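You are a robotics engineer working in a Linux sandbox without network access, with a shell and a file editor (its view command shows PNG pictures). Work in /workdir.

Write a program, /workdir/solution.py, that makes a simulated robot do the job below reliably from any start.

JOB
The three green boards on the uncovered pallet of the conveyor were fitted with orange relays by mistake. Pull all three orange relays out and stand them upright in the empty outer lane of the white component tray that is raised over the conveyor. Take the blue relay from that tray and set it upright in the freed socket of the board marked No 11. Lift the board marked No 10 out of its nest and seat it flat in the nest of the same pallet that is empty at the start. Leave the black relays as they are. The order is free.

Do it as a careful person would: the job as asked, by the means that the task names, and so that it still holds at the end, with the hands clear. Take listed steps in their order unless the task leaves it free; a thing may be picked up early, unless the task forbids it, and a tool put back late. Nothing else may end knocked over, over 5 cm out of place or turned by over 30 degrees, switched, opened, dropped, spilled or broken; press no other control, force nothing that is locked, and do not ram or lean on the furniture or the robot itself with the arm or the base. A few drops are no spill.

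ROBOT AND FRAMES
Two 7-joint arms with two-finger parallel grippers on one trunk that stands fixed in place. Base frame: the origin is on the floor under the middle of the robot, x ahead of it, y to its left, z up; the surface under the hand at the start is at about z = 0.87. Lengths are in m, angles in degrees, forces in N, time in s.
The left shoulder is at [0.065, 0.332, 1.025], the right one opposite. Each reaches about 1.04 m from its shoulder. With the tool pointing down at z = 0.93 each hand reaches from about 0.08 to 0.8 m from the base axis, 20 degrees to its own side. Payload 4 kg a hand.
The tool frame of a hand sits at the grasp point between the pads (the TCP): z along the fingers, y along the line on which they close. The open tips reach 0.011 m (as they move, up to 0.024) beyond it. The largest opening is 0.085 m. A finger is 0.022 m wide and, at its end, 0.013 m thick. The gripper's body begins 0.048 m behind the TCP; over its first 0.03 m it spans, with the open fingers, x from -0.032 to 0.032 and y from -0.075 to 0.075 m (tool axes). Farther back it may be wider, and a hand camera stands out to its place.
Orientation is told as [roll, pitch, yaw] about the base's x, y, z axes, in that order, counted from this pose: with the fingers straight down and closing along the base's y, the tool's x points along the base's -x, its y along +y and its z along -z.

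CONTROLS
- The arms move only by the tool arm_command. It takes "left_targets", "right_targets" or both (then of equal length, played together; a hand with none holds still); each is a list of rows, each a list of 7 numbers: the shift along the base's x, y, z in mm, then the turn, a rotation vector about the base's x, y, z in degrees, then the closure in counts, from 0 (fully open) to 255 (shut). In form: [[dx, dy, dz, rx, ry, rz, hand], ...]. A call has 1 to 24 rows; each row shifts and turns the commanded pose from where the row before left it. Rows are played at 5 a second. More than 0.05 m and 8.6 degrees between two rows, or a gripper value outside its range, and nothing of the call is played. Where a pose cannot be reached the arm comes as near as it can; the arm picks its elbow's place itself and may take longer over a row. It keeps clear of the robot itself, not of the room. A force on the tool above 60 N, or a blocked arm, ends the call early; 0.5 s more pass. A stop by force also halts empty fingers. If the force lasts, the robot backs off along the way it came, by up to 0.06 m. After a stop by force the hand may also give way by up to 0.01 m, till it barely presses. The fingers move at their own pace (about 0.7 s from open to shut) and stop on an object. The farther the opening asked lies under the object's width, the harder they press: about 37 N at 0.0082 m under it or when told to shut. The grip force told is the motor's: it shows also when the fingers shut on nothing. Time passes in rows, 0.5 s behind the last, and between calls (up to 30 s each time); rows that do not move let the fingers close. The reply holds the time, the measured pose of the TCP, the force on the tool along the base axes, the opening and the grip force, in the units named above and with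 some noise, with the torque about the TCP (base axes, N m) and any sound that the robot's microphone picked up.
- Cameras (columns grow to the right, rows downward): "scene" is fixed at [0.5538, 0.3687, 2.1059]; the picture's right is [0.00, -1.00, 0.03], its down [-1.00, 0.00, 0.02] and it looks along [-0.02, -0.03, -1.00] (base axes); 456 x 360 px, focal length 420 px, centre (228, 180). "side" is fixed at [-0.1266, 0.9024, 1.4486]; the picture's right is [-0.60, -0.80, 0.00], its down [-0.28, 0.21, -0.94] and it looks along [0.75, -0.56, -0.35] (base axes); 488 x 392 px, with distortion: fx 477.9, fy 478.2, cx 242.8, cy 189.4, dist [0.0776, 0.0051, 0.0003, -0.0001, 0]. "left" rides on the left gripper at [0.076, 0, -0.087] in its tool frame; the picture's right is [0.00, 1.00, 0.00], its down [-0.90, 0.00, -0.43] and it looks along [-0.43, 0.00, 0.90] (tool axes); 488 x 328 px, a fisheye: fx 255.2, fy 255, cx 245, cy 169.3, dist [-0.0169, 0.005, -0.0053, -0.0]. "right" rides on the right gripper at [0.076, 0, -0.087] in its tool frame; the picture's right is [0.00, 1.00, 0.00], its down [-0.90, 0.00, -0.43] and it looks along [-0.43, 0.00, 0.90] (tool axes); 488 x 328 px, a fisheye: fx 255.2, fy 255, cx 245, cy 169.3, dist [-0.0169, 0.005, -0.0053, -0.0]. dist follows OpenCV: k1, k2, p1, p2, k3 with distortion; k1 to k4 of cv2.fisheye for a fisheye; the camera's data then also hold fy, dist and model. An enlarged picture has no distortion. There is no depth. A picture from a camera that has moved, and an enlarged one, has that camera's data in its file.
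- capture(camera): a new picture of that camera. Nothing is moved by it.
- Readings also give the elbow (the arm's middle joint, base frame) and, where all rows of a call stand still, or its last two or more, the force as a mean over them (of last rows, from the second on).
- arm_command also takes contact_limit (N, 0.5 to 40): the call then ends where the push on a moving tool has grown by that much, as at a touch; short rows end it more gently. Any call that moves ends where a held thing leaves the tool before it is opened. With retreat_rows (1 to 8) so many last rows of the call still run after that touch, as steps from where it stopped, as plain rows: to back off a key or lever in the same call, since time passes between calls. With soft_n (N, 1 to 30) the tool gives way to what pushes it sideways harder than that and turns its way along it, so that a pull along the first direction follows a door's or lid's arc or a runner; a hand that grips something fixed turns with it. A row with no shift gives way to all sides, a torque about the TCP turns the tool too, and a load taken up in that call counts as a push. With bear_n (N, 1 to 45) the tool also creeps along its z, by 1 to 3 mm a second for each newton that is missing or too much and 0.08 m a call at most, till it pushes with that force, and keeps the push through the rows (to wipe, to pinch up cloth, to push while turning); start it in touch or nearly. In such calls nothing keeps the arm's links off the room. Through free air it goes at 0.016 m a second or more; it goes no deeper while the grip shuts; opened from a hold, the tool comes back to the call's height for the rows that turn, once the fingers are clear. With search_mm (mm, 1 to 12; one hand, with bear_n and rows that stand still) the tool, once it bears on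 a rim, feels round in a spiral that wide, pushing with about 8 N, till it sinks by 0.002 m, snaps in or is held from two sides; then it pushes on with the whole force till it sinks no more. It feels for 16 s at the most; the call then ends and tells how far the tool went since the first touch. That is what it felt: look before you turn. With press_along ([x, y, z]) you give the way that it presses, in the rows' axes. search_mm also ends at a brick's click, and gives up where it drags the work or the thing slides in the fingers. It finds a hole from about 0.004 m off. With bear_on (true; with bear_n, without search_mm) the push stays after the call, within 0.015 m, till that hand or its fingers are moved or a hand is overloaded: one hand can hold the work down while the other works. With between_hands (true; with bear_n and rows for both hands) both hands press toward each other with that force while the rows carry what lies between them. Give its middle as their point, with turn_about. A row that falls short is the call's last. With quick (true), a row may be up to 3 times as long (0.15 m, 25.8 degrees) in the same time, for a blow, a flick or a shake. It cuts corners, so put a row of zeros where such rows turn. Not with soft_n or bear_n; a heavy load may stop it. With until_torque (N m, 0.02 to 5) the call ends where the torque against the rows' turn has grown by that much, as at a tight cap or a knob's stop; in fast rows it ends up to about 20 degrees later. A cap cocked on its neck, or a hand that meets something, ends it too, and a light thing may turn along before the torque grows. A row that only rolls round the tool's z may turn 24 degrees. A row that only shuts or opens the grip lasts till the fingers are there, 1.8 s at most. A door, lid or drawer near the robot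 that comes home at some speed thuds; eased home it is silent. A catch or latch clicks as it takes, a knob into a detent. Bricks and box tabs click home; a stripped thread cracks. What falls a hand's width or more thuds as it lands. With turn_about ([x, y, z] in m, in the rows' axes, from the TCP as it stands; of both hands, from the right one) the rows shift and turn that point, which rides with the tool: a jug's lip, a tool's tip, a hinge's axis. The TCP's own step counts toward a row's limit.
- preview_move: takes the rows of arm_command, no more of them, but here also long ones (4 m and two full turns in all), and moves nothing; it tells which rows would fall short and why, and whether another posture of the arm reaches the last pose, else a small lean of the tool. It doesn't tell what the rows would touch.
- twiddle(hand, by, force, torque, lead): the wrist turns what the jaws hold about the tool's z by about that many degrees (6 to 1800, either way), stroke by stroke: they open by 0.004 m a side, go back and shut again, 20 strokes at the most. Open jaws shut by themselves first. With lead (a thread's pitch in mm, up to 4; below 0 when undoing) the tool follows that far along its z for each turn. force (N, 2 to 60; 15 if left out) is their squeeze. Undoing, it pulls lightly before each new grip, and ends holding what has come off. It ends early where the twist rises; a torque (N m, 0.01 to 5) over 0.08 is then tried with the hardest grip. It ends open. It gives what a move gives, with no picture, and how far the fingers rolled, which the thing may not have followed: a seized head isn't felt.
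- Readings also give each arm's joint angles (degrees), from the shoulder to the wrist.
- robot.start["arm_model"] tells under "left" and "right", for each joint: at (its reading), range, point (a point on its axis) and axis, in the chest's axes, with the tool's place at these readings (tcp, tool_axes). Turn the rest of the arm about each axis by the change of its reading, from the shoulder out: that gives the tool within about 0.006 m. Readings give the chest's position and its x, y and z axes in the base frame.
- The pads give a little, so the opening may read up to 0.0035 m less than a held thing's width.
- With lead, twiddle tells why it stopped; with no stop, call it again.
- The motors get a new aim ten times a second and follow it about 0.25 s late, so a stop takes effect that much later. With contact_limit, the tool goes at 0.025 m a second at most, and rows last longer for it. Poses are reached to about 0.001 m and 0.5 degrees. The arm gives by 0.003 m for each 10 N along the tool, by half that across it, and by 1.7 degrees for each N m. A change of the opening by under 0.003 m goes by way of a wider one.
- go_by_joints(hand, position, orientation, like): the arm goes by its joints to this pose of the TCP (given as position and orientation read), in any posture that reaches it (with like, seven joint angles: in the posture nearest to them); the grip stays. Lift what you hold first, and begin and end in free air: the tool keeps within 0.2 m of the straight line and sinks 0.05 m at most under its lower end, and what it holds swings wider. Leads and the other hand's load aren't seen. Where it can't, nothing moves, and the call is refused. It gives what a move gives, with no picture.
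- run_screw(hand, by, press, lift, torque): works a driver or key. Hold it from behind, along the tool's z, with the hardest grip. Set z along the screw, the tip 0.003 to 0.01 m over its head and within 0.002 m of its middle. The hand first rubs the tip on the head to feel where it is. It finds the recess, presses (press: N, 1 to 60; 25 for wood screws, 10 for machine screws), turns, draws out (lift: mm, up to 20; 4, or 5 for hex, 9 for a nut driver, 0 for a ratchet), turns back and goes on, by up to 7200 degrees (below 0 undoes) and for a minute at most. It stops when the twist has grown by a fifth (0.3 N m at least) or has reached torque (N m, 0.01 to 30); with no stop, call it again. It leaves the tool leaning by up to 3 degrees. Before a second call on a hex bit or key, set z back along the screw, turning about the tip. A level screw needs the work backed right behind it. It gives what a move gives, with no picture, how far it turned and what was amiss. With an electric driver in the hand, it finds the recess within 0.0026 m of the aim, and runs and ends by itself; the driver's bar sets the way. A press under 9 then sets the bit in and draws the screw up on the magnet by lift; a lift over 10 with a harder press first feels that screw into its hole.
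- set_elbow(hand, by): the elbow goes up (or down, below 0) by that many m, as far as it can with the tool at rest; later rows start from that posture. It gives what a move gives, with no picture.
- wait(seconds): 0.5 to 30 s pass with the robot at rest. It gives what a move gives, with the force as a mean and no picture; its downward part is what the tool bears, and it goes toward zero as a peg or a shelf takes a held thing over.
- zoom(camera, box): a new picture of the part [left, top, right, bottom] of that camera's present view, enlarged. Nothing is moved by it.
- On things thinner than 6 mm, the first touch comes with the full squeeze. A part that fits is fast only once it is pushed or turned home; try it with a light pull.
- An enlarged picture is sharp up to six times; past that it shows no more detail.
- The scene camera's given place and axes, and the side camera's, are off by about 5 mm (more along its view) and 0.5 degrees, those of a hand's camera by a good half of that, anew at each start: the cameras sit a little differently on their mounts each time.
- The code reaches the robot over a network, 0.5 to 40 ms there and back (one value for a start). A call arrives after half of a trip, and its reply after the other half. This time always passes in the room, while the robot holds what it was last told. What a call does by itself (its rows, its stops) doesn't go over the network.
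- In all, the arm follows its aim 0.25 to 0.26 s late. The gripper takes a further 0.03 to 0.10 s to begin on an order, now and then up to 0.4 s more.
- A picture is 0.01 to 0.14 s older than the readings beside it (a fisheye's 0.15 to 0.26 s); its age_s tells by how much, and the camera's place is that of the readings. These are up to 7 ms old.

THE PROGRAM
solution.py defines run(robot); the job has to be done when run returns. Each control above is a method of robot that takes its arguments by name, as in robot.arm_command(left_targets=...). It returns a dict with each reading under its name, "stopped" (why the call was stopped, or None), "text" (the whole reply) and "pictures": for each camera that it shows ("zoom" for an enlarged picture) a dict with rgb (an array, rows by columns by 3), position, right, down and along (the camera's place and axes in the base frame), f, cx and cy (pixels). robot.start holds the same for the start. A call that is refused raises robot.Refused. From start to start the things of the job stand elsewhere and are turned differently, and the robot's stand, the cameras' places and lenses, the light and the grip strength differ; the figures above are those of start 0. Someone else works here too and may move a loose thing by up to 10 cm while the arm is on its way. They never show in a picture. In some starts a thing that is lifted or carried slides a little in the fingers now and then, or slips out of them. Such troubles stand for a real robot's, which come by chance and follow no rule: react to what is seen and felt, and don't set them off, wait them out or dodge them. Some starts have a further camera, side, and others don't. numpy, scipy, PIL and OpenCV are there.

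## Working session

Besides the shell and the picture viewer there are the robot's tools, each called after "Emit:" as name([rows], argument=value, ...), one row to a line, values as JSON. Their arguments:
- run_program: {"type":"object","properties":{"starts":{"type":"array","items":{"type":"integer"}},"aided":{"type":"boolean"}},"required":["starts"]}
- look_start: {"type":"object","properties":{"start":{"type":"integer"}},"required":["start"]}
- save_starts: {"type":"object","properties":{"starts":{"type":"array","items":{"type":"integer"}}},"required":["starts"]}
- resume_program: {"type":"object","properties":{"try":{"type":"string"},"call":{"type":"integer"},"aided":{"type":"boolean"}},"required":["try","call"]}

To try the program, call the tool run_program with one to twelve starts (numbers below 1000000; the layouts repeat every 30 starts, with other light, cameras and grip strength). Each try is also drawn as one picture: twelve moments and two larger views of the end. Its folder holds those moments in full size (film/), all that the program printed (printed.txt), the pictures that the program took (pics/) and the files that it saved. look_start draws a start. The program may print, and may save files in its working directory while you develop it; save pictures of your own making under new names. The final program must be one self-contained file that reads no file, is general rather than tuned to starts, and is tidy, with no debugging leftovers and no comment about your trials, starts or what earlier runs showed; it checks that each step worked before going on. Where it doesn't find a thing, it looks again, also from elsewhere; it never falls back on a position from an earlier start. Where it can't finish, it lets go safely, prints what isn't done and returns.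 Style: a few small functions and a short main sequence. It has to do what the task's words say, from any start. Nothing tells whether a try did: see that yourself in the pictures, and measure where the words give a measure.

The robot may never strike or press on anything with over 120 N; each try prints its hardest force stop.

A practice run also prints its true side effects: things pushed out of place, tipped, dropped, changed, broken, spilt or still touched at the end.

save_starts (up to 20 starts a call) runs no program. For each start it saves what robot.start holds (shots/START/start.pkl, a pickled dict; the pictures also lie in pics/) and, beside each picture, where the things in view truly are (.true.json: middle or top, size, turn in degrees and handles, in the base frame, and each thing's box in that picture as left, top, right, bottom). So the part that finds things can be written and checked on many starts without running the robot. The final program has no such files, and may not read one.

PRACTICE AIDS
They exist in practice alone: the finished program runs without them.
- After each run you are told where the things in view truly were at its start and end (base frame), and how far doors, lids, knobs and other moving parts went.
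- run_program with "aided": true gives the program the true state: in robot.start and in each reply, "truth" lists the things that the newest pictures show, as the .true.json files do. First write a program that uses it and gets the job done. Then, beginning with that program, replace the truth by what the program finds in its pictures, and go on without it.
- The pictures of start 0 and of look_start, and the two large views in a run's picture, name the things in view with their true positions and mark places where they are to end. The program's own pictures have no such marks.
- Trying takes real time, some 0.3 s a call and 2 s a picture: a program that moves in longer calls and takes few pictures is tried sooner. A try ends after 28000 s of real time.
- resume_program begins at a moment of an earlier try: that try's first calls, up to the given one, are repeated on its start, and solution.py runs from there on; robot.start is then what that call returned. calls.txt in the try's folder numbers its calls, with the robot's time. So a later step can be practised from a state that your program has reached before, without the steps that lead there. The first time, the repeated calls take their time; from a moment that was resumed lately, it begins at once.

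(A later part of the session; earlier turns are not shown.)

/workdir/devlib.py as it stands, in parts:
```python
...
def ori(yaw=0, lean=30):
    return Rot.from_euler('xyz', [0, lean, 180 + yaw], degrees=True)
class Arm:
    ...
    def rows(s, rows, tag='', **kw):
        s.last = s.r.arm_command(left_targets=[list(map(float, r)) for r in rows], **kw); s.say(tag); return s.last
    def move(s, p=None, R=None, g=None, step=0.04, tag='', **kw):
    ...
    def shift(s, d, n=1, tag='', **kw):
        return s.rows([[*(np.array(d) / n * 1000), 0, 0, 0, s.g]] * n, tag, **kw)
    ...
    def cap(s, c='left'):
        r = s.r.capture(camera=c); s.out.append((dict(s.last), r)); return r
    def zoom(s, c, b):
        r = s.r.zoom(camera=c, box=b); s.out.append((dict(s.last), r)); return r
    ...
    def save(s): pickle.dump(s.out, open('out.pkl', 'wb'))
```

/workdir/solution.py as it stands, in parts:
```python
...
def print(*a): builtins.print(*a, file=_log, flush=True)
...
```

Emit:
run_program(starts=[1,2,3,4,5,6,7,8], aided=true)

```text
start 1: the program ran to its end; ended at 107 s after 95 calls; force stops 0; side effects: none; picture: runs/007_start1/film.png
truly, at the start (base frame, m): relay middle [0.524, 0.3, 0.948], turned -90.0 degrees; third lane of the cell component tray top [0.631, 0.602, 1.064], turned -90.0 degrees; relay middle [0.674, 0.3, 0.948], turned -90.0 degrees; relay middle [0.524, 0.113, 0.948], turned -90.0 degrees; relay middle [0.551, 0.714, 1.079], turned -90.0 degrees; relay socket of board No 11 top [0.674, 0.3, 0.933], turned -90.0 degrees; circuit board middle [0.522, 0.061, 0.941], turned -90.0 degrees; back right nest of pallet 3 top [0.672, 0.061, 0.931], turned -90.0 degrees; main switch middle [0.295, -0.335, 0.79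], turned to 90.0 degrees (shut 0.0, open 90.0); emergency stop cover middle [0.291, 0.244, 0.903], turned to -0.0 degrees (shut 0.0, open 135.0); conveyor direction switch middle [0.292, 0.323, 0.885], turned to 0.0 degrees (shut -45.0, open 45.0); conveyor emergency stop middle [0.292, 0.244, 0.897], slid to 0.0 (shut 0.0, open 0.007); conveyor key switch middle [0.292, 0.287, 0.885], turned to 0.0 degrees (shut 0.0, open 90.0); conveyor start button middle [0.292, 0.36, 0.875], slid to -0.0 (shut 0.0, open 0.004); conveyor stop button middle [0.292, 0.398, 0.875], slid to -0.0 (shut 0.0, open 0.004); circuit board middle [0.522, 0.248, 0.941], turned -90.0 degrees
truly, at the end (base frame, m): relay middle [0.592, 0.601, 1.079], turned -90.0 degrees; third lane of the cell component tray top [0.631, 0.602, 1.064], turned -90.0 degrees; relay middle [0.651, 0.602, 1.079], turned -90.0 degrees; relay middle [0.532, 0.602, 1.079], turned -90.0 degrees; relay middle [0.674, 0.299, 0.948], turned -90.0 degrees; relay socket of board No 11 top [0.675, 0.3, 0.933], turned -90.0 degrees; circuit board middle [0.674, 0.061, 0.941], turned -90.0 degrees; back right nest of pallet 3 top [0.673, 0.061, 0.931], turned -90.0 degrees; circuit board middle [0.522, 0.248, 0.941], turned -90.0 degrees; board pallet middle [0.598, 0.162, 0.945], turned -90.0 degrees; emergency stop cover middle [0.291, 0.244, 0.903], turned to -0.0 degrees (shut 0.0, open 135.0); conveyor emergency stop middle [0.292, 0.244, 0.897], slid to 0.0 (shut 0.0, open 0.007); circuit board middle [0.673, 0.248, 0.941], turned -90.0 degrees; conveyor key switch middle [0.292, 0.287, 0.885], turned to 0.0 degrees (shut 0.0, open 90.0); conveyor direction switch middle [0.292, 0.323, 0.885], turned to 0.0 degrees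 (shut -45.0, open 45.0); main switch middle [0.295, -0.335, 0.79], turned to 90.0 degrees (shut 0.0, open 90.0)
truly, parts that move: main switch turns from 0 (shut) to 90 (open) degrees: 90 at the start, 90 to 90 on the way, 90 at the end; emergency stop cover turns from 0 (shut) to 135 (open) degrees: -0 at the start, -0 to -0 on the way, -0 at the end; conveyor direction switch turns from -45 (shut) to 45 (open) degrees: 0 at the start, 0 to 0 on the way, 0 at the end; conveyor emergency stop slides from 0 (shut) to 7 (open) mm: 0 at the start, 0 to 0 on the way, 0 at the end; conveyor key switch turns from 0 (shut) to 90 (open) degrees: 0 at the start, 0 to 0 on the way, 0 at the end; conveyor start button slides from 0 (shut) to 4 (open) mm: -0 at the start, -0 to -0 on the way, -0 at the end; conveyor stop button slides from 0 (shut) to 4 (open) mm: -0 at the start, -0 to -0 on the way, -0 at the end

start 2: the program ran to its end; ended at 101 s after 95 calls; force stops 0; side effects: none; picture: runs/007_start2/film.png
truly, at the start (base frame, m): relay middle [0.474, 0.3, 0.948], turned -90.0 degrees; third lane of the cell component tray top [0.581, 0.601, 1.064], turned -90.0 degrees; relay middle [0.624, 0.3, 0.948], turned -90.0 degrees; relay middle [0.474, 0.113, 0.948], turned -90.0 degrees; relay middle [0.501, 0.713, 1.079], turned -90.0 degrees; relay socket of board No 11 top [0.624, 0.3, 0.933], turned -90.0 degrees; circuit board middle [0.472, 0.061, 0.941], turned -90.0 degrees; back right nest of pallet 3 top [0.622, 0.061, 0.931], turned -90.0 degrees; main switch middle [0.245, -0.335, 0.79], turned to 90.0 degrees (shut 0.0, open 90.0); relay middle [0.451, 0.776, 1.079], turned -91.0 degrees; conveyor stop button middle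 [0.242, 0.398, 0.875], slid to -0.0 (shut 0.0, open 0.004); circuit board middle [0.472, 0.602, 0.941], turned -90.0 degrees; conveyor start button middle [0.242, 0.36, 0.875], slid to -0.0 (shut 0.0, open 0.004); conveyor direction switch middle [0.242, 0.323, 0.885], turned to 0.0 degrees (shut -45.0, open 45.0); cell component tray middle [0.581, 0.693, 1.071], turned -90.0 degrees; relay middle [0.502, 0.776, 1.079], turned -90.0 degrees
truly, at the end (base frame, m): relay middle [0.542, 0.602, 1.079], turned -90.0 degrees; third lane of the cell component tray top [0.581, 0.601, 1.064], turned -90.0 degrees; relay middle [0.602, 0.601, 1.079], turned -90.0 degrees; relay middle [0.48, 0.602, 1.079], turned -90.0 degrees; relay middle [0.624, 0.301, 0.948], turned -90.0 degrees; relay socket of board No 11 top [0.624, 0.3, 0.933], turned -90.0 degrees; circuit board middle [0.62, 0.061, 0.943], turned -90.0 degrees; back right nest of pallet 3 top [0.622, 0.061, 0.931], turned -90.0 degrees; circuit board middle [0.472, 0.248, 0.941], turned -90.0 degrees; board pallet middle [0.547, 0.162, 0.945], turned -90.0 degrees; circuit board middle [0.622, 0.248, 0.941], turned -90.0 degrees; emergency stop cover middle [0.241, 0.244, 0.903], turned to -0.0 degrees (shut 0.0, open 135.0); conveyor emergency stop middle [0.242, 0.244, 0.897], slid to 0.0 (shut 0.0, open 0.007); conveyor key switch middle [0.242, 0.287, 0.885], turned to 0.0 degrees (shut 0.0, open 90.0); main switch middle [0.245, -0.335, 0.79], turned to 90.0 degrees (shut 0.0, open 90.0); conveyor direction switch middle [0.242, 0.323, 0.885], turned to 0.0 degrees (shut -45.0, open 45.0)
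truly, parts that move: main switch turns from 0 (shut) to 90 (open) degrees: 90 at the start, 90 to 90 on the way, 90 at the end; conveyor stop button slides from 0 (shut) to 4 (open) mm: -0 at the start, -0 to -0 on the way, -0 at the end; conveyor start button slides from 0 (shut) to 4 (open) mm: -0 at the start, -0 to -0 on the way, -0 at the end; conveyor direction switch turns from -45 (shut) to 45 (open) degrees: 0 at the start, 0 to 0 on the way, 0 at the end; emergency stop cover turns from 0 (shut) to 135 (open) degrees: -0 at the start, -0 to -0 on the way, -0 at the end; conveyor emergency stop slides from 0 (shut) to 7 (open) mm: 0 at the start, 0 to 0 on the way, 0 at the end; conveyor key switch turns from 0 (shut) to 90 (open) degrees: 0 at the start, 0 to 0 on the way, 0 at the end

start 3: the program ran to its end; ended at 94 s after 91 calls; force stops 0; side effects: none; picture: runs/007_start3/film.png
truly, at the start (base frame, m): relay middle [0.524, 0.35, 0.948], turned -90.0 degrees; third lane of the cell component tray top [0.631, 0.679, 1.064], turned -90.0 degrees; relay middle [0.674, 0.35, 0.948], turned -90.0 degrees; relay middle [0.524, 0.163, 0.948], turned -90.0 degrees; relay middle [0.551, 0.791, 1.079], turned -90.0 degrees; relay socket of board No 11 top [0.674, 0.35, 0.933], turned -90.0 degrees; circuit board middle [0.522, 0.111, 0.941], turned -90.0 degrees; back right nest of pallet 3 top [0.672, 0.111, 0.931], turned -90.0 degrees; emergency stop cover middle [0.291, 0.294, 0.903], turned to -0.0 degrees (shut 0.0, open 135.0); main switch middle [0.295, -0.285, 0.79], turned to 90.0 degrees (shut 0.0, open 90.0); conveyor emergency stop middle [0.292, 0.294, 0.897], slid to 0.0 (shut 0.0, open 0.007); conveyor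 key switch middle [0.292, 0.337, 0.885], turned to 0.0 degrees (shut 0.0, open 90.0); conveyor direction switch middle [0.292, 0.373, 0.885], turned to 0.0 degrees (shut -45.0, open 45.0); circuit board middle [0.522, 0.298, 0.941], turned -90.0 degrees; conveyor start button middle [0.292, 0.41, 0.875], slid to -0.0 (shut 0.0, open 0.004); conveyor stop button middle [0.292, 0.448, 0.875], slid to -0.0 (shut 0.0, open 0.004)
truly, at the end (base frame, m): relay middle [0.591, 0.68, 1.079], turned -90.0 degrees; third lane of the cell component tray top [0.631, 0.679, 1.064], turned -90.0 degrees; relay middle [0.652, 0.679, 1.079], turned -90.0 degrees; relay middle [0.531, 0.679, 1.079], turned -90.0 degrees; relay middle [0.674, 0.351, 0.948], turned -90.0 degrees; relay socket of board No 11 top [0.674, 0.35, 0.933], turned -90.0 degrees; circuit board middle [0.579, 0.112, 0.947], turned -90.0 degrees; back right nest of pallet 3 top [0.673, 0.111, 0.931], turned -90.0 degrees; circuit board middle [0.522, 0.298, 0.941], turned -90.0 degrees; board pallet middle [0.598, 0.212, 0.945], turned -90.0 degrees; emergency stop cover middle [0.291, 0.294, 0.903], turned to -0.0 degrees (shut 0.0, open 135.0); conveyor emergency stop middle [0.292, 0.294, 0.897], slid to 0.0 (shut 0.0, open 0.007); circuit board middle [0.672, 0.298, 0.941], turned -90.0 degrees; conveyor key switch middle [0.292, 0.337, 0.885], turned to 0.0 degrees (shut 0.0, open 90.0); conveyor direction switch middle [0.292, 0.373, 0.885], turned to 0.0 degrees (shut -45.0, open 45.0); main switch middle [0.295, -0.285, 0.79], turned to 90.0 degrees (shut 0.0, open 90.0)
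truly, parts that move: emergency stop cover turns from 0 (shut) to 135 (open) degrees: -0 at the start, -0 to -0 on the way, -0 at the end; main switch turns from 0 (shut) to 90 (open) degrees: 90 at the start, 90 to 90 on the way, 90 at the end; conveyor emergency stop slides from 0 (shut) to 7 (open) mm: 0 at the start, 0 to 0 on the way, 0 at the end; conveyor key switch turns from 0 (shut) to 90 (open) degrees: 0 at the start, 0 to 0 on the way, 0 at the end; conveyor direction switch turns from -45 (shut) to 45 (open) degrees: 0 at the start, 0 to 0 on the way, 0 at the end; conveyor start button slides from 0 (shut) to 4 (open) mm: -0 at the start, -0 to -0 on the way, -0 at the end; conveyor stop button slides from 0 (shut) to 4 (open) mm: -0 at the start, -0 to -0 on the way, -0 at the end

start 4: the program ran to its end; ended at 98 s after 90 calls; force stops 0; side effects: none; picture: runs/007_start4/film.png
truly, at the start (base frame, m): relay middle [0.524, 0.3, 0.948], turned -90.0 degrees; third lane of the cell component tray top [0.631, 0.601, 1.064], turned -90.0 degrees; relay middle [0.674, 0.3, 0.948], turned -90.0 degrees; relay middle [0.524, 0.113, 0.948], turned -90.0 degrees; relay middle [0.551, 0.713, 1.079], turned -90.0 degrees; relay socket of board No 11 top [0.674, 0.3, 0.933], turned -90.0 degrees; circuit board middle [0.522, 0.061, 0.941], turned -90.0 degrees; back right nest of pallet 3 top [0.672, 0.061, 0.931], turned -90.0 degrees; main switch middle [0.295, -0.335, 0.79], turned to 90.0 degrees (shut 0.0, open 90.0); emergency stop cover middle [0.291, 0.244, 0.903], turned to -0.0 degrees (shut 0.0, open 135.0); conveyor emergency stop middle [0.292, 0.244, 0.897], slid to 0.0 (shut 0.0, open 0.007); conveyor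 key switch middle [0.292, 0.287, 0.885], turned to 0.0 degrees (shut 0.0, open 90.0); conveyor direction switch middle [0.292, 0.323, 0.885], turned to 0.0 degrees (shut -45.0, open 45.0); conveyor start button middle [0.292, 0.36, 0.875], slid to -0.0 (shut 0.0, open 0.004); conveyor stop button middle [0.292, 0.398, 0.875], slid to -0.0 (shut 0.0, open 0.004); circuit board middle [0.522, 0.248, 0.941], turned -90.0 degrees
truly, at the end (base frame, m): relay middle [0.59, 0.601, 1.079], turned -90.0 degrees; third lane of the cell component tray top [0.631, 0.601, 1.064], turned -90.0 degrees; relay middle [0.652, 0.6, 1.079], turned -90.0 degrees; relay middle [0.53, 0.601, 1.079], turned -90.0 degrees; relay middle [0.549, 0.712, 1.079], turned -84.0 degrees; relay socket of board No 11 top [0.675, 0.3, 0.933], turned -90.0 degrees; circuit board middle [0.672, 0.061, 0.941], turned -90.0 degrees; back right nest of pallet 3 top [0.672, 0.061, 0.931], turned -90.0 degrees; circuit board middle [0.522, 0.248, 0.941], turned -90.0 degrees; board pallet middle [0.597, 0.162, 0.945], turned -90.0 degrees; emergency stop cover middle [0.291, 0.244, 0.903], turned to -0.0 degrees (shut 0.0, open 135.0); conveyor emergency stop middle [0.292, 0.244, 0.897], slid to 0.0 (shut 0.0, open 0.007); circuit board middle [0.673, 0.248, 0.941], turned -90.0 degrees; conveyor key switch middle [0.292, 0.287, 0.885], turned to 0.0 degrees (shut 0.0, open 90.0); conveyor direction switch middle [0.292, 0.323, 0.885], turned to 0.0 degrees (shut -45.0, open 45.0); main switch middle [0.295, -0.335, 0.79], turned to 90.0 degrees (shut 0.0, open 90.0)
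truly, parts that move: main switch turns from 0 (shut) to 90 (open) degrees: 90 at the start, 90 to 90 on the way, 90 at the end; emergency stop cover turns from 0 (shut) to 135 (open) degrees: -0 at the start, -0 to -0 on the way, -0 at the end; conveyor emergency stop slides from 0 (shut) to 7 (open) mm: 0 at the start, 0 to 0 on the way, 0 at the end; conveyor key switch turns from 0 (shut) to 90 (open) degrees: 0 at the start, 0 to 0 on the way, 0 at the end; conveyor direction switch turns from -45 (shut) to 45 (open) degrees: 0 at the start, 0 to 0 on the way, 0 at the end; conveyor start button slides from 0 (shut) to 4 (open) mm: -0 at the start, -0 to -0 on the way, -0 at the end; conveyor stop button slides from 0 (shut) to 4 (open) mm: -0 at the start, -0 to -0 on the way, -0 at the end

start 5: the program ran to its end; ended at 98 s after 95 calls; force stops 0; side effects: none; picture: runs/007_start5/film.png
truly, at the start (base frame, m): relay middle [0.524, 0.3, 0.948], turned -90.0 degrees; third lane of the cell component tray top [0.634, 0.617, 1.064], turned -90.0 degrees; relay middle [0.674, 0.3, 0.948], turned -90.0 degrees; relay middle [0.524, 0.113, 0.948], turned -90.0 degrees; relay middle [0.555, 0.73, 1.079], turned -90.0 degrees; relay socket of board No 11 top [0.674, 0.3, 0.933], turned -90.0 degrees; circuit board middle [0.522, 0.061, 0.941], turned -90.0 degrees; back right nest of pallet 3 top [0.672, 0.061, 0.931], turned -90.0 degrees; main switch middle [0.295, -0.335, 0.79], turned to 90.0 degrees (shut 0.0, open 90.0); conveyor direction switch middle [0.292, 0.323, 0.885], turned to 0.0 degrees (shut -45.0, open 45.0); emergency stop cover middle [0.291, 0.244, 0.903], turned to -0.0 degrees (shut 0.0, open 135.0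); conveyor stop button middle [0.292, 0.398, 0.875], slid to -0.0 (shut 0.0, open 0.004); conveyor start button middle [0.292, 0.36, 0.875], slid to -0.0 (shut 0.0, open 0.004); conveyor key switch middle [0.292, 0.287, 0.885], turned to 0.0 degrees (shut 0.0, open 90.0); conveyor emergency stop middle [0.292, 0.244, 0.897], slid to 0.0 (shut 0.0, open 0.007); circuit board middle [0.522, 0.248, 0.941], turned -90.0 degrees
truly, at the end (base frame, m): relay middle [0.595, 0.618, 1.079], turned -90.0 degrees; third lane of the cell component tray top [0.634, 0.617, 1.064], turned -90.0 degrees; relay middle [0.654, 0.616, 1.079], turned -90.0 degrees; relay middle [0.535, 0.617, 1.079], turned -90.0 degrees; relay middle [0.673, 0.299, 0.951], turned -90.0 degrees; relay socket of board No 11 top [0.675, 0.3, 0.933], turned -90.0 degrees; circuit board middle [0.673, 0.061, 0.941], turned -90.0 degrees; back right nest of pallet 3 top [0.673, 0.061, 0.931], turned -90.0 degrees; circuit board middle [0.523, 0.248, 0.941], turned -90.0 degrees; board pallet middle [0.598, 0.162, 0.945], turned -90.0 degrees; emergency stop cover middle [0.291, 0.244, 0.903], turned to -0.0 degrees (shut 0.0, open 135.0); conveyor emergency stop middle [0.292, 0.244, 0.897], slid to 0.0 (shut 0.0, open 0.007); circuit board middle [0.673, 0.248, 0.941], turned -90.0 degrees; conveyor key switch middle [0.292, 0.287, 0.885], turned to 0.0 degrees (shut 0.0, open 90.0); conveyor direction switch middle [0.292, 0.323, 0.885], turned to 0.0 degrees (shut -45.0, open 45.0); main switch middle [0.295, -0.335, 0.79], turned to 90.0 degrees (shut 0.0, open 90.0)
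truly, parts that move: main switch turns from 0 (shut) to 90 (open) degrees: 90 at the start, 90 to 90 on the way, 90 at the end; conveyor direction switch turns from -45 (shut) to 45 (open) degrees: 0 at the start, 0 to 0 on the way, 0 at the end; emergency stop cover turns from 0 (shut) to 135 (open) degrees: -0 at the start, -0 to -0 on the way, -0 at the end; conveyor stop button slides from 0 (shut) to 4 (open) mm: -0 at the start, -0 to -0 on the way, -0 at the end; conveyor start button slides from 0 (shut) to 4 (open) mm: -0 at the start, -0 to -0 on the way, -0 at the end; conveyor key switch turns from 0 (shut) to 90 (open) degrees: 0 at the start, 0 to 0 on the way, 0 at the end; conveyor emergency stop slides from 0 (shut) to 7 (open) mm: 0 at the start, 0 to 0 on the way, 0 at the end

start 6: the program ran to its end; ended at 104 s after 95 calls; force stops 0; side effects: none; picture: runs/007_start6/film.png
truly, at the start (base frame, m): relay middle [0.524, 0.35, 0.948], turned -90.0 degrees; third lane of the cell component tray top [0.631, 0.658, 1.064], turned -90.0 degrees; relay middle [0.674, 0.35, 0.948], turned -90.0 degrees; relay middle [0.524, 0.163, 0.948], turned -90.0 degrees; relay middle [0.551, 0.77, 1.079], turned -90.0 degrees; relay socket of board No 11 top [0.674, 0.35, 0.933], turned -90.0 degrees; circuit board middle [0.522, 0.111, 0.941], turned -90.0 degrees; back right nest of pallet 3 top [0.672, 0.111, 0.931], turned -90.0 degrees; main switch middle [0.295, -0.285, 0.79], turned to 90.0 degrees (shut 0.0, open 90.0); emergency stop cover middle [0.291, 0.294, 0.903], turned to -0.0 degrees (shut 0.0, open 135.0); conveyor emergency stop middle [0.292, 0.294, 0.897], slid to 0.0 (shut 0.0, open 0.007); conveyor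 key switch middle [0.292, 0.337, 0.885], turned to 0.0 degrees (shut 0.0, open 90.0); conveyor direction switch middle [0.292, 0.373, 0.885], turned to 0.0 degrees (shut -45.0, open 45.0); conveyor start button middle [0.292, 0.41, 0.875], slid to -0.0 (shut 0.0, open 0.004); conveyor stop button middle [0.292, 0.448, 0.875], slid to -0.0 (shut 0.0, open 0.004); circuit board middle [0.522, 0.298, 0.941], turned -90.0 degrees
truly, at the end (base frame, m): relay middle [0.59, 0.658, 1.079], turned -90.0 degrees; third lane of the cell component tray top [0.631, 0.658, 1.064], turned -90.0 degrees; relay middle [0.651, 0.657, 1.079], turned -90.0 degrees; relay middle [0.529, 0.658, 1.079], turned -90.0 degrees; relay middle [0.675, 0.349, 0.948], turned -90.0 degrees; relay socket of board No 11 top [0.675, 0.35, 0.933], turned -90.0 degrees; circuit board middle [0.673, 0.112, 0.941], turned -90.0 degrees; back right nest of pallet 3 top [0.673, 0.111, 0.931], turned -90.0 degrees; circuit board middle [0.523, 0.298, 0.941], turned -90.0 degrees; board pallet middle [0.598, 0.212, 0.945], turned -90.0 degrees; emergency stop cover middle [0.291, 0.294, 0.903], turned to -0.0 degrees (shut 0.0, open 135.0); conveyor emergency stop middle [0.292, 0.294, 0.897], slid to 0.0 (shut 0.0, open 0.007); circuit board middle [0.673, 0.298, 0.941], turned -90.0 degrees; conveyor key switch middle [0.292, 0.337, 0.885], turned to 0.0 degrees (shut 0.0, open 90.0); conveyor direction switch middle [0.292, 0.373, 0.885], turned to 0.0 degrees (shut -45.0, open 45.0); main switch middle [0.295, -0.285, 0.79], turned to 90.0 degrees (shut 0.0, open 90.0)
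truly, parts that move: main switch turns from 0 (shut) to 90 (open) degrees: 90 at the start, 90 to 90 on the way, 90 at the end; emergency stop cover turns from 0 (shut) to 135 (open) degrees: -0 at the start, -0 to -0 on the way, -0 at the end; conveyor emergency stop slides from 0 (shut) to 7 (open) mm: 0 at the start, 0 to 0 on the way, 0 at the end; conveyor key switch turns from 0 (shut) to 90 (open) degrees: 0 at the start, 0 to 0 on the way, 0 at the end; conveyor direction switch turns from -45 (shut) to 45 (open) degrees: 0 at the start, 0 to 0 on the way, 0 at the end; conveyor start button slides from 0 (shut) to 4 (open) mm: -0 at the start, -0 to -0 on the way, -0 at the end; conveyor stop button slides from 0 (shut) to 4 (open) mm: -0 at the start, -0 to -0 on the way, -0 at the end

start 7: the program ran to its end; ended at 103 s after 95 calls; force stops 0; side effects: none; picture: runs/007_start7/film.png
truly, at the start (base frame, m): relay middle [0.524, 0.3, 0.948], turned -90.0 degrees; third lane of the cell component tray top [0.631, 0.629, 1.064], turned -90.0 degrees; relay middle [0.674, 0.3, 0.948], turned -90.0 degrees; relay middle [0.524, 0.113, 0.948], turned -90.0 degrees; relay middle [0.551, 0.741, 1.079], turned -90.0 degrees; relay socket of board No 11 top [0.674, 0.3, 0.933], turned -90.0 degrees; circuit board middle [0.522, 0.061, 0.941], turned -90.0 degrees; back right nest of pallet 3 top [0.672, 0.061, 0.931], turned -90.0 degrees; main switch middle [0.295, -0.335, 0.79], turned to 90.0 degrees (shut 0.0, open 90.0); emergency stop cover middle [0.291, 0.244, 0.903], turned to -0.0 degrees (shut 0.0, open 135.0); conveyor direction switch middle [0.292, 0.323, 0.885], turned to 0.0 degrees (shut -45.0, open 45.0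); conveyor emergency stop middle [0.292, 0.244, 0.897], slid to 0.0 (shut 0.0, open 0.007); conveyor key switch middle [0.292, 0.287, 0.885], turned to 0.0 degrees (shut 0.0, open 90.0); conveyor start button middle [0.292, 0.36, 0.875], slid to -0.0 (shut 0.0, open 0.004); conveyor stop button middle [0.292, 0.398, 0.875], slid to -0.0 (shut 0.0, open 0.004); circuit board middle [0.522, 0.248, 0.941], turned -90.0 degrees
truly, at the end (base frame, m): relay middle [0.592, 0.629, 1.079], turned -90.0 degrees; third lane of the cell component tray top [0.631, 0.629, 1.064], turned -90.0 degrees; relay middle [0.651, 0.628, 1.079], turned -90.0 degrees; relay middle [0.531, 0.629, 1.079], turned -90.0 degrees; relay middle [0.675, 0.299, 0.948], turned -90.0 degrees; relay socket of board No 11 top [0.675, 0.3, 0.933], turned -90.0 degrees; circuit board middle [0.673, 0.06, 0.941], turned -89.0 degrees; back right nest of pallet 3 top [0.673, 0.061, 0.931], turned -90.0 degrees; circuit board middle [0.523, 0.248, 0.941], turned -90.0 degrees; board pallet middle [0.598, 0.162, 0.945], turned -90.0 degrees; emergency stop cover middle [0.291, 0.244, 0.903], turned to -0.0 degrees (shut 0.0, open 135.0); conveyor emergency stop middle [0.292, 0.244, 0.897], slid to 0.0 (shut 0.0, open 0.007); circuit board middle [0.673, 0.248, 0.941], turned -90.0 degrees; conveyor key switch middle [0.292, 0.287, 0.885], turned to 0.0 degrees (shut 0.0, open 90.0); conveyor direction switch middle [0.292, 0.323, 0.885], turned to 0.0 degrees (shut -45.0, open 45.0); main switch middle [0.295, -0.335, 0.79], turned to 90.0 degrees (shut 0.0, open 90.0)
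truly, parts that move: main switch turns from 0 (shut) to 90 (open) degrees: 90 at the start, 90 to 90 on the way, 90 at the end; emergency stop cover turns from 0 (shut) to 135 (open) degrees: -0 at the start, -0 to -0 on the way, -0 at the end; conveyor direction switch turns from -45 (shut) to 45 (open) degrees: 0 at the start, 0 to 0 on the way, 0 at the end; conveyor emergency stop slides from 0 (shut) to 7 (open) mm: 0 at the start, 0 to 0 on the way, 0 at the end; conveyor key switch turns from 0 (shut) to 90 (open) degrees: 0 at the start, 0 to 0 on the way, 0 at the end; conveyor start button slides from 0 (shut) to 4 (open) mm: -0 at the start, -0 to -0 on the way, -0 at the end; conveyor stop button slides from 0 (shut) to 4 (open) mm: -0 at the start, -0 to -0 on the way, -0 at the end

start 8: the program ran to its end; ended at 103 s after 95 calls; force stops 0; side effects: none; picture: runs/007_start8/film.png
truly, at the start (base frame, m): relay middle [0.524, 0.3, 0.948], turned -90.0 degrees; third lane of the cell component tray top [0.631, 0.605, 1.064], turned -90.0 degrees; relay middle [0.674, 0.3, 0.948], turned -90.0 degrees; relay middle [0.524, 0.113, 0.948], turned -90.0 degrees; relay middle [0.551, 0.717, 1.079], turned -90.0 degrees; relay socket of board No 11 top [0.674, 0.3, 0.933], turned -90.0 degrees; circuit board middle [0.522, 0.061, 0.941], turned -90.0 degrees; back right nest of pallet 3 top [0.672, 0.061, 0.931], turned -90.0 degrees; main switch middle [0.295, -0.335, 0.79], turned to 90.0 degrees (shut 0.0, open 90.0); emergency stop cover middle [0.291, 0.244, 0.903], turned to -0.0 degrees (shut 0.0, open 135.0); conveyor emergency stop middle [0.292, 0.244, 0.897], slid to 0.0 (shut 0.0, open 0.007); conveyor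 key switch middle [0.292, 0.287, 0.885], turned to 0.0 degrees (shut 0.0, open 90.0); conveyor direction switch middle [0.292, 0.323, 0.885], turned to 0.0 degrees (shut -45.0, open 45.0); conveyor start button middle [0.292, 0.36, 0.875], slid to -0.0 (shut 0.0, open 0.004); conveyor stop button middle [0.292, 0.398, 0.875], slid to -0.0 (shut 0.0, open 0.004); circuit board middle [0.522, 0.248, 0.941], turned -90.0 degrees
truly, at the end (base frame, m): relay middle [0.591, 0.606, 1.079], turned -90.0 degrees; third lane of the cell component tray top [0.631, 0.605, 1.064], turned -90.0 degrees; relay middle [0.651, 0.605, 1.079], turned -90.0 degrees; relay middle [0.531, 0.605, 1.079], turned -90.0 degrees; relay middle [0.675, 0.3, 0.948], turned -90.0 degrees; relay socket of board No 11 top [0.674, 0.3, 0.933], turned -90.0 degrees; circuit board middle [0.672, 0.06, 0.941], turned -90.0 degrees; back right nest of pallet 3 top [0.673, 0.061, 0.931], turned -90.0 degrees; circuit board middle [0.522, 0.248, 0.941], turned -90.0 degrees; board pallet middle [0.598, 0.162, 0.945], turned -90.0 degrees; emergency stop cover middle [0.291, 0.244, 0.903], turned to -0.0 degrees (shut 0.0, open 135.0); conveyor emergency stop middle [0.292, 0.244, 0.897], slid to 0.0 (shut 0.0, open 0.007); conveyor key switch middle [0.292, 0.287, 0.885], turned to 0.0 degrees (shut 0.0, open 90.0); conveyor direction switch middle [0.292, 0.323, 0.885], turned to 0.0 degrees (shut -45.0, open 45.0); circuit board middle [0.673, 0.248, 0.941], turned -90.0 degrees; main switch middle [0.295, -0.335, 0.79], turned to 90.0 degrees (shut 0.0, open 90.0)
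truly, parts that move: main switch turns from 0 (shut) to 90 (open) degrees: 90 at the start, 90 to 90 on the way, 90 at the end; emergency stop cover turns from 0 (shut) to 135 (open) degrees: -0 at the start, -0 to -0 on the way, -0 at the end; conveyor emergency stop slides from 0 (shut) to 7 (open) mm: 0 at the start, 0 to 0 on the way, 0 at the end; conveyor key switch turns from 0 (shut) to 90 (open) degrees: 0 at the start, 0 to 0 on the way, 0 at the end; conveyor direction switch turns from -45 (shut) to 45 (open) degrees: 0 at the start, 0 to 0 on the way, 0 at the end; conveyor start button slides from 0 (shut) to 4 (open) mm: -0 at the start, -0 to -0 on the way, -0 at the end; conveyor stop button slides from 0 (shut) to 4 (open) mm: -0 at the start, -0 to -0 on the way, -0 at the end
```

```bash
cd /workdir; for D in $(ls -d runs/* | tail -8); do echo $D; grep "##\|!!\|reach" $D/log.txt | sed "s/'name': 'relay', //; s/'size': \[[^]]*\], //; s/, 'foot_top_z.*//" | grep -v "## placed\|## up\|## pick\|## board"| sed 's/\[0\.[^]]*\] //; s/\[[^]]*\]$//' | cut -c1-200 | tr '\n' ';' | tr -s ' '; echo; done
```

```text
runs/007_start1
## lifted relay -90.0 0 rel [ 7. -0. -22.] ;## over relay -90.0 0 rel [ 8. 0. -21.] ;## lifted relay -90.0 0 rel [ 8. 0. -20.] ;## over relay -90.0 0 rel [ 8. -0. -19.] ;## lifted relay -90.0 0 rel [ 7. 1. -21.] ;## over relay -90.0 1 rel [ 7. -0. -23.] ;## lifted relay -90.0 1 rel [ 7. -0. -20.] ;## over relay -90.0 0 rel [ 7. 0. -20.] ;## lifted circuit -90.0 0 rel [ 44. 11. -23.] ;## over circuit -90.0 1 rel [ 43. 12. -23.] ;
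runs/007_start2
## lifted relay -90.0 0 rel [ 8. 1. -20.] ;## over relay -90.0 2 rel [ 7. -0. -22.] ;## lifted relay -90.0 0 rel [ 7. -0. -20.] ;## over relay -90.0 1 rel [ 8. -0. -21.] ;## lifted relay -90.0 0 rel [ 6. -0. -21.] ;## over relay -90.0 0 rel [ 6. -0. -21.] ;## lifted relay -90.0 0 rel [ 7. 0. -21.] ;## over relay -90.0 0 rel [ 7. 0. -21.] ;## lifted circuit -90.0 0 rel [ 42. 11. -22.] ;## over circuit -90.0 0 rel [ 42. 11. -23.] ;
runs/007_start3
## lifted relay -90.0 0 rel [ 7. 0. -19.] ;## over relay -90.0 0 rel [ 8. 0. -19.] ;## lifted relay -90.0 1 rel [ 7. -0. -20.] ;## over relay -90.0 3 rel [ 7. 1. -24.] ;## lifted relay -90.0 0 rel [ 6. -0. -21.] ;## over relay -90.0 4 rel [ 6. -0. -26.] ;## lifted relay -90.0 0 rel [ 6. -0. -21.] ;## over relay -90.0 0 rel [ 6. -0. -21.] ;## lifted circuit -89.0 0 rel [ 43. 12. -22.] ;!!STOP stopped in row 10 (left hand): the held thing left the tool; the commanded pose is now the measured one;
runs/007_start4
## lifted relay -90.0 0 rel [ 8. -0. -20.] ;## over relay -90.0 0 rel [ 8. 0. -20.] ;## lifted relay -90.0 0 rel [ 6. -0. -21.] ;## over relay -90.0 2 rel [ 6. -0. -22.] ;## lifted relay -90.0 1 rel [ 6. 0. -21.] ;## over relay -90.0 0 rel [ 6. 0. -21.] ;## lifted relay -85.0 4 rel [ 6. -2. -49.] ;!!STOP stopped in row 2 (left hand): the held thing left the tool; the commanded pose is now the measured one;## lifted circuit -90.0 1 rel [ 43. 11. -23.] ;## over circuit -90.0 0 rel [ 43. 11. -23.] ;
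runs/007_start5
## lifted relay -90.0 0 rel [ 7. -0. -21.] ;## over relay -90.0 1 rel [ 7. -1. -23.] ;## lifted relay -90.0 0 rel [ 8. 1. -20.] ;## over relay -90.0 0 rel [ 8. -0. -20.] ;## lifted relay -90.0 0 rel [ 7. 0. -20.] ;## over relay -90.0 0 rel [ 7. -0. -19.] ;## lifted relay -90.0 0 rel [ 6. 0. -20.] ;## over relay -90.0 1 rel [ 6. 0. -20.] ;## lifted circuit -90.0 0 rel [ 44. 11. -21.] ;## over circuit -90.0 0 rel [ 44. 12. -21.] ;
runs/007_start6
## lifted relay -90.0 1 rel [ 8. 0. -21.] ;## over relay -90.0 0 rel [ 7. 0. -20.] ;## lifted relay -90.0 0 rel [ 6. -0. -20.] ;## over relay -90.0 0 rel [ 6. 0. -20.] ;## lifted relay -90.0 0 rel [ 6. 0. -20.] ;## over relay -90.0 1 rel [ 6. -0. -20.] ;## lifted relay -90.0 0 rel [ 8. -0. -21.] ;## over relay -90.0 0 rel [ 8. 0. -22.] ;## lifted circuit -90.0 0 rel [ 44. 12. -23.] ;## over circuit -90.0 0 rel [ 44. 12. -22.] ;
runs/007_start7
## lifted relay -90.0 0 rel [ 8. 1. -20.] ;## over relay -90.0 0 rel [ 8. -0. -20.] ;## lifted relay -90.0 0 rel [ 9. -0. -20.] ;## over relay -90.0 0 rel [ 9. 0. -19.] ;## lifted relay -90.0 0 rel [ 7. 0. -20.] ;## over relay -90.0 3 rel [ 7. -0. -25.] ;## lifted relay -90.0 0 rel [ 7. 0. -20.] ;## over relay -90.0 0 rel [ 8. -0. -20.] ;## lifted circuit -89.0 0 rel [ 44. 12. -22.] ;## over circuit -89.0 0 rel [ 44. 12. -23.] ;
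runs/007_start8
## lifted relay -90.0 0 rel [ 8. 1. -21.] ;## over relay -90.0 2 rel [ 8. 0. -25.] ;## lifted relay -91.0 0 rel [ 7. 0. -20.] ;## over relay -90.0 3 rel [ 6. 0. -24.] ;## lifted relay -90.0 1 rel [ 7. -0. -20.] ;## over relay -90.0 0 rel [ 7. 0. -20.] ;## lifted relay -90.0 0 rel [ 7. 1. -20.] ;## over relay -90.0 0 rel [ 7. -0. -20.] ;## lifted circuit -90.0 0 rel [ 43. 12. -23.] ;## over circuit -90.0 0 rel [ 44. 11. -23.] ;
```

```bash
cd /workdir; sed -i "1i _log = open('log.txt', 'w')\nimport builtins\ndef print(*a): builtins.print(*a, file=_log, flush=True)" devlib.py
cat devlib.py - > solution.py <<'EOF'
def things(r, name): return [t for t in r['truth'] if t['name'].startswith(name)]
def run(robot):
    a = Arm(robot); S = robot.start
    lane = np.array(things(S, 'third')[0]['top']); sock = np.array(things(S, 'relay socket')[0]['top']); nest = np.array(things(S, 'back right')[0]['top'])
    a.last = robot.go_by_joints(hand='left', position=[0.45, 0.25, 1.2], orientation=[0, 30, 180], like=[0, 0, 0, 90, 0, 60, 0])
    mid = sock + [-0.077, -0.145, 0]
    def look(t, yaw, lean, d, box=(81, 0, 409, 328), side=0):
        R = Rot.from_euler('x', side, degrees=True) * ori(yaw, lean); T = R.as_matrix() @ np.diag([-1., 1, -1])
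        p = t - T @ (np.array([0.076, 0, -0.087]) + d * np.array([-0.43, 0, 0.9]))
        a.move(p, R); a.rows([[0, 0, 0, 0, 0, 0, a.g]] * 2); a.cap(); a.zoom('left', list(box))
    look(mid, 0, 25, 0.33)
    b9, b10, b11 = sock + [-0.152, -0.052, 0], sock + [-0.152, -0.239, 0], sock + [-0.002, -0.052, 0]
    B = (135, 59, 355, 279)
    look(b10, 0, 25, 0.24, B); look(b11, 0, 25, 0.24, B); look(b9, 0, 25, 0.24, B)
    look(b9, 60, 15, 0.24, B); look(b9, 0, 0, 0.24, B); look(b9, -60, 15, 0.24, B); look(b9, 0, 45, 0.24, B)
    look(nest, 0, 25, 0.24, B)
    look(sock + [-0.07, 0.13, -0.05], 0, 25, 0.33)
    look(sock + [-0.07, 0.13, -0.05], 0, 40, 0.36)
    a.move([0.48, 0.4, 1.2], ori())
    look(lane + [-0.02, 0, 0], 0, 32, 0.245)
    look(lane + [-0.08, 0.112, 0], 0, 32, 0.21)
    look(lane + [-0.08, -0.1, 0], 0, 32, 0.245)
    a.move([0.5, 0.3, 1.2], ori())
    t = sock + [-0.007, 0, 0.08]
    def rep(tag):
        print('##', tag, np.round((a.p - t) * 1000, 1), np.round((a.R * ori().inv()).as_rotvec(degrees=True), 1), a.last['left_joint angles'])
    a.move(t, ori()); rep('arrive')
    for i in range(3): a.rows([[0] * 7]); rep('still')
    for ax in range(3):
        for sg in (1, 1, 1, 1, -1, -1, -1, -1, -1, -1, 1, 1):
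            d = np.zeros(3); d[ax] = sg * 0.0005; a.shift(d); rep(f'ax{ax} {sg}')
    for i in range(5): a.shift(t - a.p); rep('corr')
    a.shift([0, 0, 0.01]); rep('up10'); a.shift([0, 0, -0.01]); rep('down10'); a.shift([0, 0, -0.01], contact_limit=3); rep('down10')
    a.shift([0, 0, 0.1], 4)
    a.save()
EOF
```

```text
(no output)
```

Emit:
run_program(starts=[0,9,10], aided=true)

```text
start 0: the program ran to its end; ended at 94 s after 108 calls; force stops 0; side effects: none; picture: runs/008_start0/film.png
truly, at the start (base frame, m): relay middle [0.524, 0.3, 0.948], turned -90.0 degrees; third lane of the cell component tray top [0.631, 0.635, 1.064], turned -90.0 degrees; relay middle [0.674, 0.3, 0.948], turned -90.0 degrees; relay middle [0.524, 0.113, 0.948], turned -90.0 degrees; relay middle [0.551, 0.747, 1.079], turned -90.0 degrees; relay socket of board No 11 top [0.674, 0.3, 0.933], turned -90.0 degrees; circuit board middle [0.522, 0.061, 0.941], turned -90.0 degrees; back right nest of pallet 3 top [0.672, 0.061, 0.931], turned -90.0 degrees; main switch middle [0.295, -0.335, 0.79], turned to 90.0 degrees (shut 0.0, open 90.0); emergency stop cover middle [0.291, 0.244, 0.903], turned to -0.0 degrees (shut 0.0, open 135.0); conveyor direction switch middle [0.292, 0.323, 0.885], turned to 0.0 degrees (shut -45.0, open 45.0); conveyor emergency stop middle [0.292, 0.244, 0.897], slid to 0.0 (shut 0.0, open 0.007); conveyor key switch middle [0.292, 0.287, 0.885], turned to 0.0 degrees (shut 0.0, open 90.0); conveyor start button middle [0.292, 0.36, 0.875], slid to -0.0 (shut 0.0, open 0.004); conveyor stop button middle [0.292, 0.398, 0.875], slid to -0.0 (shut 0.0, open 0.004); circuit board middle [0.522, 0.248, 0.941],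 turned -90.0 degrees
truly, at the end (base frame, m): relay middle [0.524, 0.3, 0.948], turned -90.0 degrees; third lane of the cell component tray top [0.631, 0.635, 1.064], turned -90.0 degrees; relay middle [0.674, 0.3, 0.948], turned -90.0 degrees; relay middle [0.524, 0.113, 0.948], turned -90.0 degrees; relay middle [0.551, 0.747, 1.079], turned -90.0 degrees; relay socket of board No 11 top [0.674, 0.3, 0.933], turned -90.0 degrees; circuit board middle [0.522, 0.061, 0.941], turned -90.0 degrees; back right nest of pallet 3 top [0.672, 0.061, 0.931], turned -90.0 degrees; circuit board middle [0.672, 0.248, 0.941], turned -90.0 degrees; circuit board middle [0.522, 0.248, 0.941], turned -90.0 degrees; board pallet middle [0.597, 0.162, 0.945], turned -90.0 degrees; main switch middle [0.295, -0.335, 0.79], turned to 90.0 degrees (shut 0.0, open 90.0); circuit board middle [0.672, 0.602, 0.941], turned -90.0 degrees; circuit board middle [0.522, 0.602, 0.941], turned -90.0 degrees; emergency stop cover middle [0.291, 0.244, 0.903], turned to -0.0 degrees (shut 0.0, open 135.0); conveyor emergency stop middle [0.292, 0.244, 0.897], slid to 0.0 (shut 0.0, open 0.007)
truly, parts that move: main switch turns from 0 (shut) to 90 (open) degrees: 90 at the start, 90 to 90 on the way, 90 at the end; emergency stop cover turns from 0 (shut) to 135 (open) degrees: -0 at the start, -0 to -0 on the way, -0 at the end; conveyor direction switch turns from -45 (shut) to 45 (open) degrees: 0 at the start, 0 to 0 on the way, 0 at the end; conveyor emergency stop slides from 0 (shut) to 7 (open) mm: 0 at the start, 0 to 0 on the way, 0 at the end; conveyor key switch turns from 0 (shut) to 90 (open) degrees: 0 at the start, 0 to 0 on the way, 0 at the end; conveyor start button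 slides from 0 (shut) to 4 (open) mm: -0 at the start, -0 to -0 on the way, -0 at the end; conveyor stop button slides from 0 (shut) to 4 (open) mm: -0 at the start, -0 to -0 on the way, -0 at the end

start 9: the program ran to its end; ended at 93 s after 108 calls; force stops 0; side effects: none; picture: runs/008_start9/film.png
truly, at the start (base frame, m): relay middle [0.524, 0.3, 0.948], turned -90.0 degrees; third lane of the cell component tray top [0.631, 0.632, 1.064], turned -90.0 degrees; relay middle [0.674, 0.3, 0.948], turned -90.0 degrees; relay middle [0.524, 0.113, 0.948], turned -90.0 degrees; relay middle [0.551, 0.744, 1.079], turned -90.0 degrees; relay socket of board No 11 top [0.674, 0.3, 0.933], turned -90.0 degrees; circuit board middle [0.522, 0.061, 0.941], turned -90.0 degrees; back right nest of pallet 3 top [0.672, 0.061, 0.931], turned -90.0 degrees; main switch middle [0.295, -0.335, 0.79], turned to 90.0 degrees (shut 0.0, open 90.0); emergency stop cover middle [0.291, 0.244, 0.903], turned to -0.0 degrees (shut 0.0, open 135.0); conveyor emergency stop middle [0.292, 0.244, 0.897], slid to 0.0 (shut 0.0, open 0.007); conveyor direction switch middle [0.292, 0.323, 0.885], turned to 0.0 degrees (shut -45.0, open 45.0); conveyor key switch middle [0.292, 0.287, 0.885], turned to 0.0 degrees (shut 0.0, open 90.0); conveyor start button middle [0.292, 0.36, 0.875], slid to -0.0 (shut 0.0, open 0.004); conveyor stop button middle [0.292, 0.398, 0.875], slid to -0.0 (shut 0.0, open 0.004); circuit board middle [0.522, 0.248, 0.941], turned -90.0 degrees
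truly, at the end (base frame, m): relay middle [0.524, 0.3, 0.948], turned -90.0 degrees; third lane of the cell component tray top [0.631, 0.632, 1.064], turned -90.0 degrees; relay middle [0.674, 0.3, 0.948], turned -90.0 degrees; relay middle [0.524, 0.113, 0.948], turned -90.0 degrees; relay middle [0.551, 0.744, 1.079], turned -90.0 degrees; relay socket of board No 11 top [0.674, 0.3, 0.933], turned -90.0 degrees; circuit board middle [0.522, 0.061, 0.941], turned -90.0 degrees; back right nest of pallet 3 top [0.672, 0.061, 0.931], turned -90.0 degrees; circuit board middle [0.672, 0.248, 0.941], turned -90.0 degrees; circuit board middle [0.522, 0.248, 0.941], turned -90.0 degrees; board pallet middle [0.597, 0.162, 0.945], turned -90.0 degrees; main switch middle [0.295, -0.335, 0.79], turned to 90.0 degrees (shut 0.0, open 90.0); circuit board middle [0.672, 0.602, 0.941], turned -90.0 degrees; circuit board middle [0.522, 0.602, 0.941], turned -90.0 degrees; emergency stop cover middle [0.291, 0.244, 0.903], turned to -0.0 degrees (shut 0.0, open 135.0); conveyor emergency stop middle [0.292, 0.244, 0.897], slid to 0.0 (shut 0.0, open 0.007)
truly, parts that move: main switch turns from 0 (shut) to 90 (open) degrees: 90 at the start, 90 to 90 on the way, 90 at the end; emergency stop cover turns from 0 (shut) to 135 (open) degrees: -0 at the start, -0 to -0 on the way, -0 at the end; conveyor emergency stop slides from 0 (shut) to 7 (open) mm: 0 at the start, 0 to 0 on the way, 0 at the end; conveyor direction switch turns from -45 (shut) to 45 (open) degrees: 0 at the start, 0 to 0 on the way, 0 at the end; conveyor key switch turns from 0 (shut) to 90 (open) degrees: 0 at the start, 0 to 0 on the way, 0 at the end; conveyor start button slides from 0 (shut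) to 4 (open) mm: -0 at the start, -0 to -0 on the way, -0 at the end; conveyor stop button slides from 0 (shut) to 4 (open) mm: -0 at the start, -0 to -0 on the way, -0 at the end

start 10: the program ran to its end; ended at 92 s after 108 calls; force stops 0; side effects: none; picture: runs/008_start10/film.png
truly, at the start (base frame, m): relay middle [0.524, 0.35, 0.948], turned -90.0 degrees; third lane of the cell component tray top [0.631, 0.684, 1.064], turned -90.0 degrees; relay middle [0.674, 0.35, 0.948], turned -90.0 degrees; relay middle [0.524, 0.163, 0.948], turned -90.0 degrees; relay middle [0.551, 0.796, 1.079], turned -90.0 degrees; relay socket of board No 11 top [0.674, 0.35, 0.933], turned -90.0 degrees; circuit board middle [0.522, 0.111, 0.941], turned -90.0 degrees; back right nest of pallet 3 top [0.672, 0.111, 0.931], turned -90.0 degrees; emergency stop cover middle [0.291, 0.294, 0.903], turned to -0.0 degrees (shut 0.0, open 135.0); main switch middle [0.295, -0.285, 0.79], turned to 90.0 degrees (shut 0.0, open 90.0); conveyor emergency stop middle [0.292, 0.294, 0.897], slid to 0.0 (shut 0.0, open 0.007); conveyor key switch middle [0.292, 0.337, 0.885], turned to 0.0 degrees (shut 0.0, open 90.0); conveyor direction switch middle [0.292, 0.373, 0.885], turned to 0.0 degrees (shut -45.0, open 45.0); circuit board middle [0.522, 0.298, 0.941], turned -90.0 degrees; conveyor start button middle [0.292, 0.41, 0.875], slid to -0.0 (shut 0.0, open 0.004); conveyor stop button middle [0.292, 0.448, 0.875], slid to -0.0 (shut 0.0, open 0.004)
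truly, at the end (base frame, m): relay middle [0.524, 0.35, 0.948], turned -90.0 degrees; third lane of the cell component tray top [0.631, 0.684, 1.064], turned -90.0 degrees; relay middle [0.674, 0.35, 0.948], turned -90.0 degrees; relay middle [0.524, 0.163, 0.948], turned -90.0 degrees; relay middle [0.551, 0.796, 1.079], turned -90.0 degrees; relay socket of board No 11 top [0.674, 0.35, 0.933], turned -90.0 degrees; circuit board middle [0.522, 0.111, 0.941], turned -90.0 degrees; back right nest of pallet 3 top [0.672, 0.111, 0.931], turned -90.0 degrees; circuit board middle [0.672, 0.298, 0.941], turned -90.0 degrees; circuit board middle [0.522, 0.298, 0.941], turned -90.0 degrees; board pallet middle [0.597, 0.212, 0.945], turned -90.0 degrees; circuit board middle [0.672, 0.652, 0.941], turned -90.0 degrees; main switch middle [0.295, -0.285, 0.79], turned to 90.0 degrees (shut 0.0, open 90.0); circuit board middle [0.522, 0.652, 0.941], turned -90.0 degrees; emergency stop cover middle [0.291, 0.294, 0.903], turned to -0.0 degrees (shut 0.0, open 135.0); conveyor emergency stop middle [0.292, 0.294, 0.897], slid to 0.0 (shut 0.0, open 0.007)
truly, parts that move: emergency stop cover turns from 0 (shut) to 135 (open) degrees: -0 at the start, -0 to -0 on the way, -0 at the end; main switch turns from 0 (shut) to 90 (open) degrees: 90 at the start, 90 to 90 on the way, 90 at the end; conveyor emergency stop slides from 0 (shut) to 7 (open) mm: 0 at the start, 0 to 0 on the way, 0 at the end; conveyor key switch turns from 0 (shut) to 90 (open) degrees: 0 at the start, 0 to 0 on the way, 0 at the end; conveyor direction switch turns from -45 (shut) to 45 (open) degrees: 0 at the start, 0 to 0 on the way, 0 at the end; conveyor start button slides from 0 (shut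) to 4 (open) mm: -0 at the start, -0 to -0 on the way, -0 at the end; conveyor stop button slides from 0 (shut) to 4 (open) mm: -0 at the start, -0 to -0 on the way, -0 at the end
```

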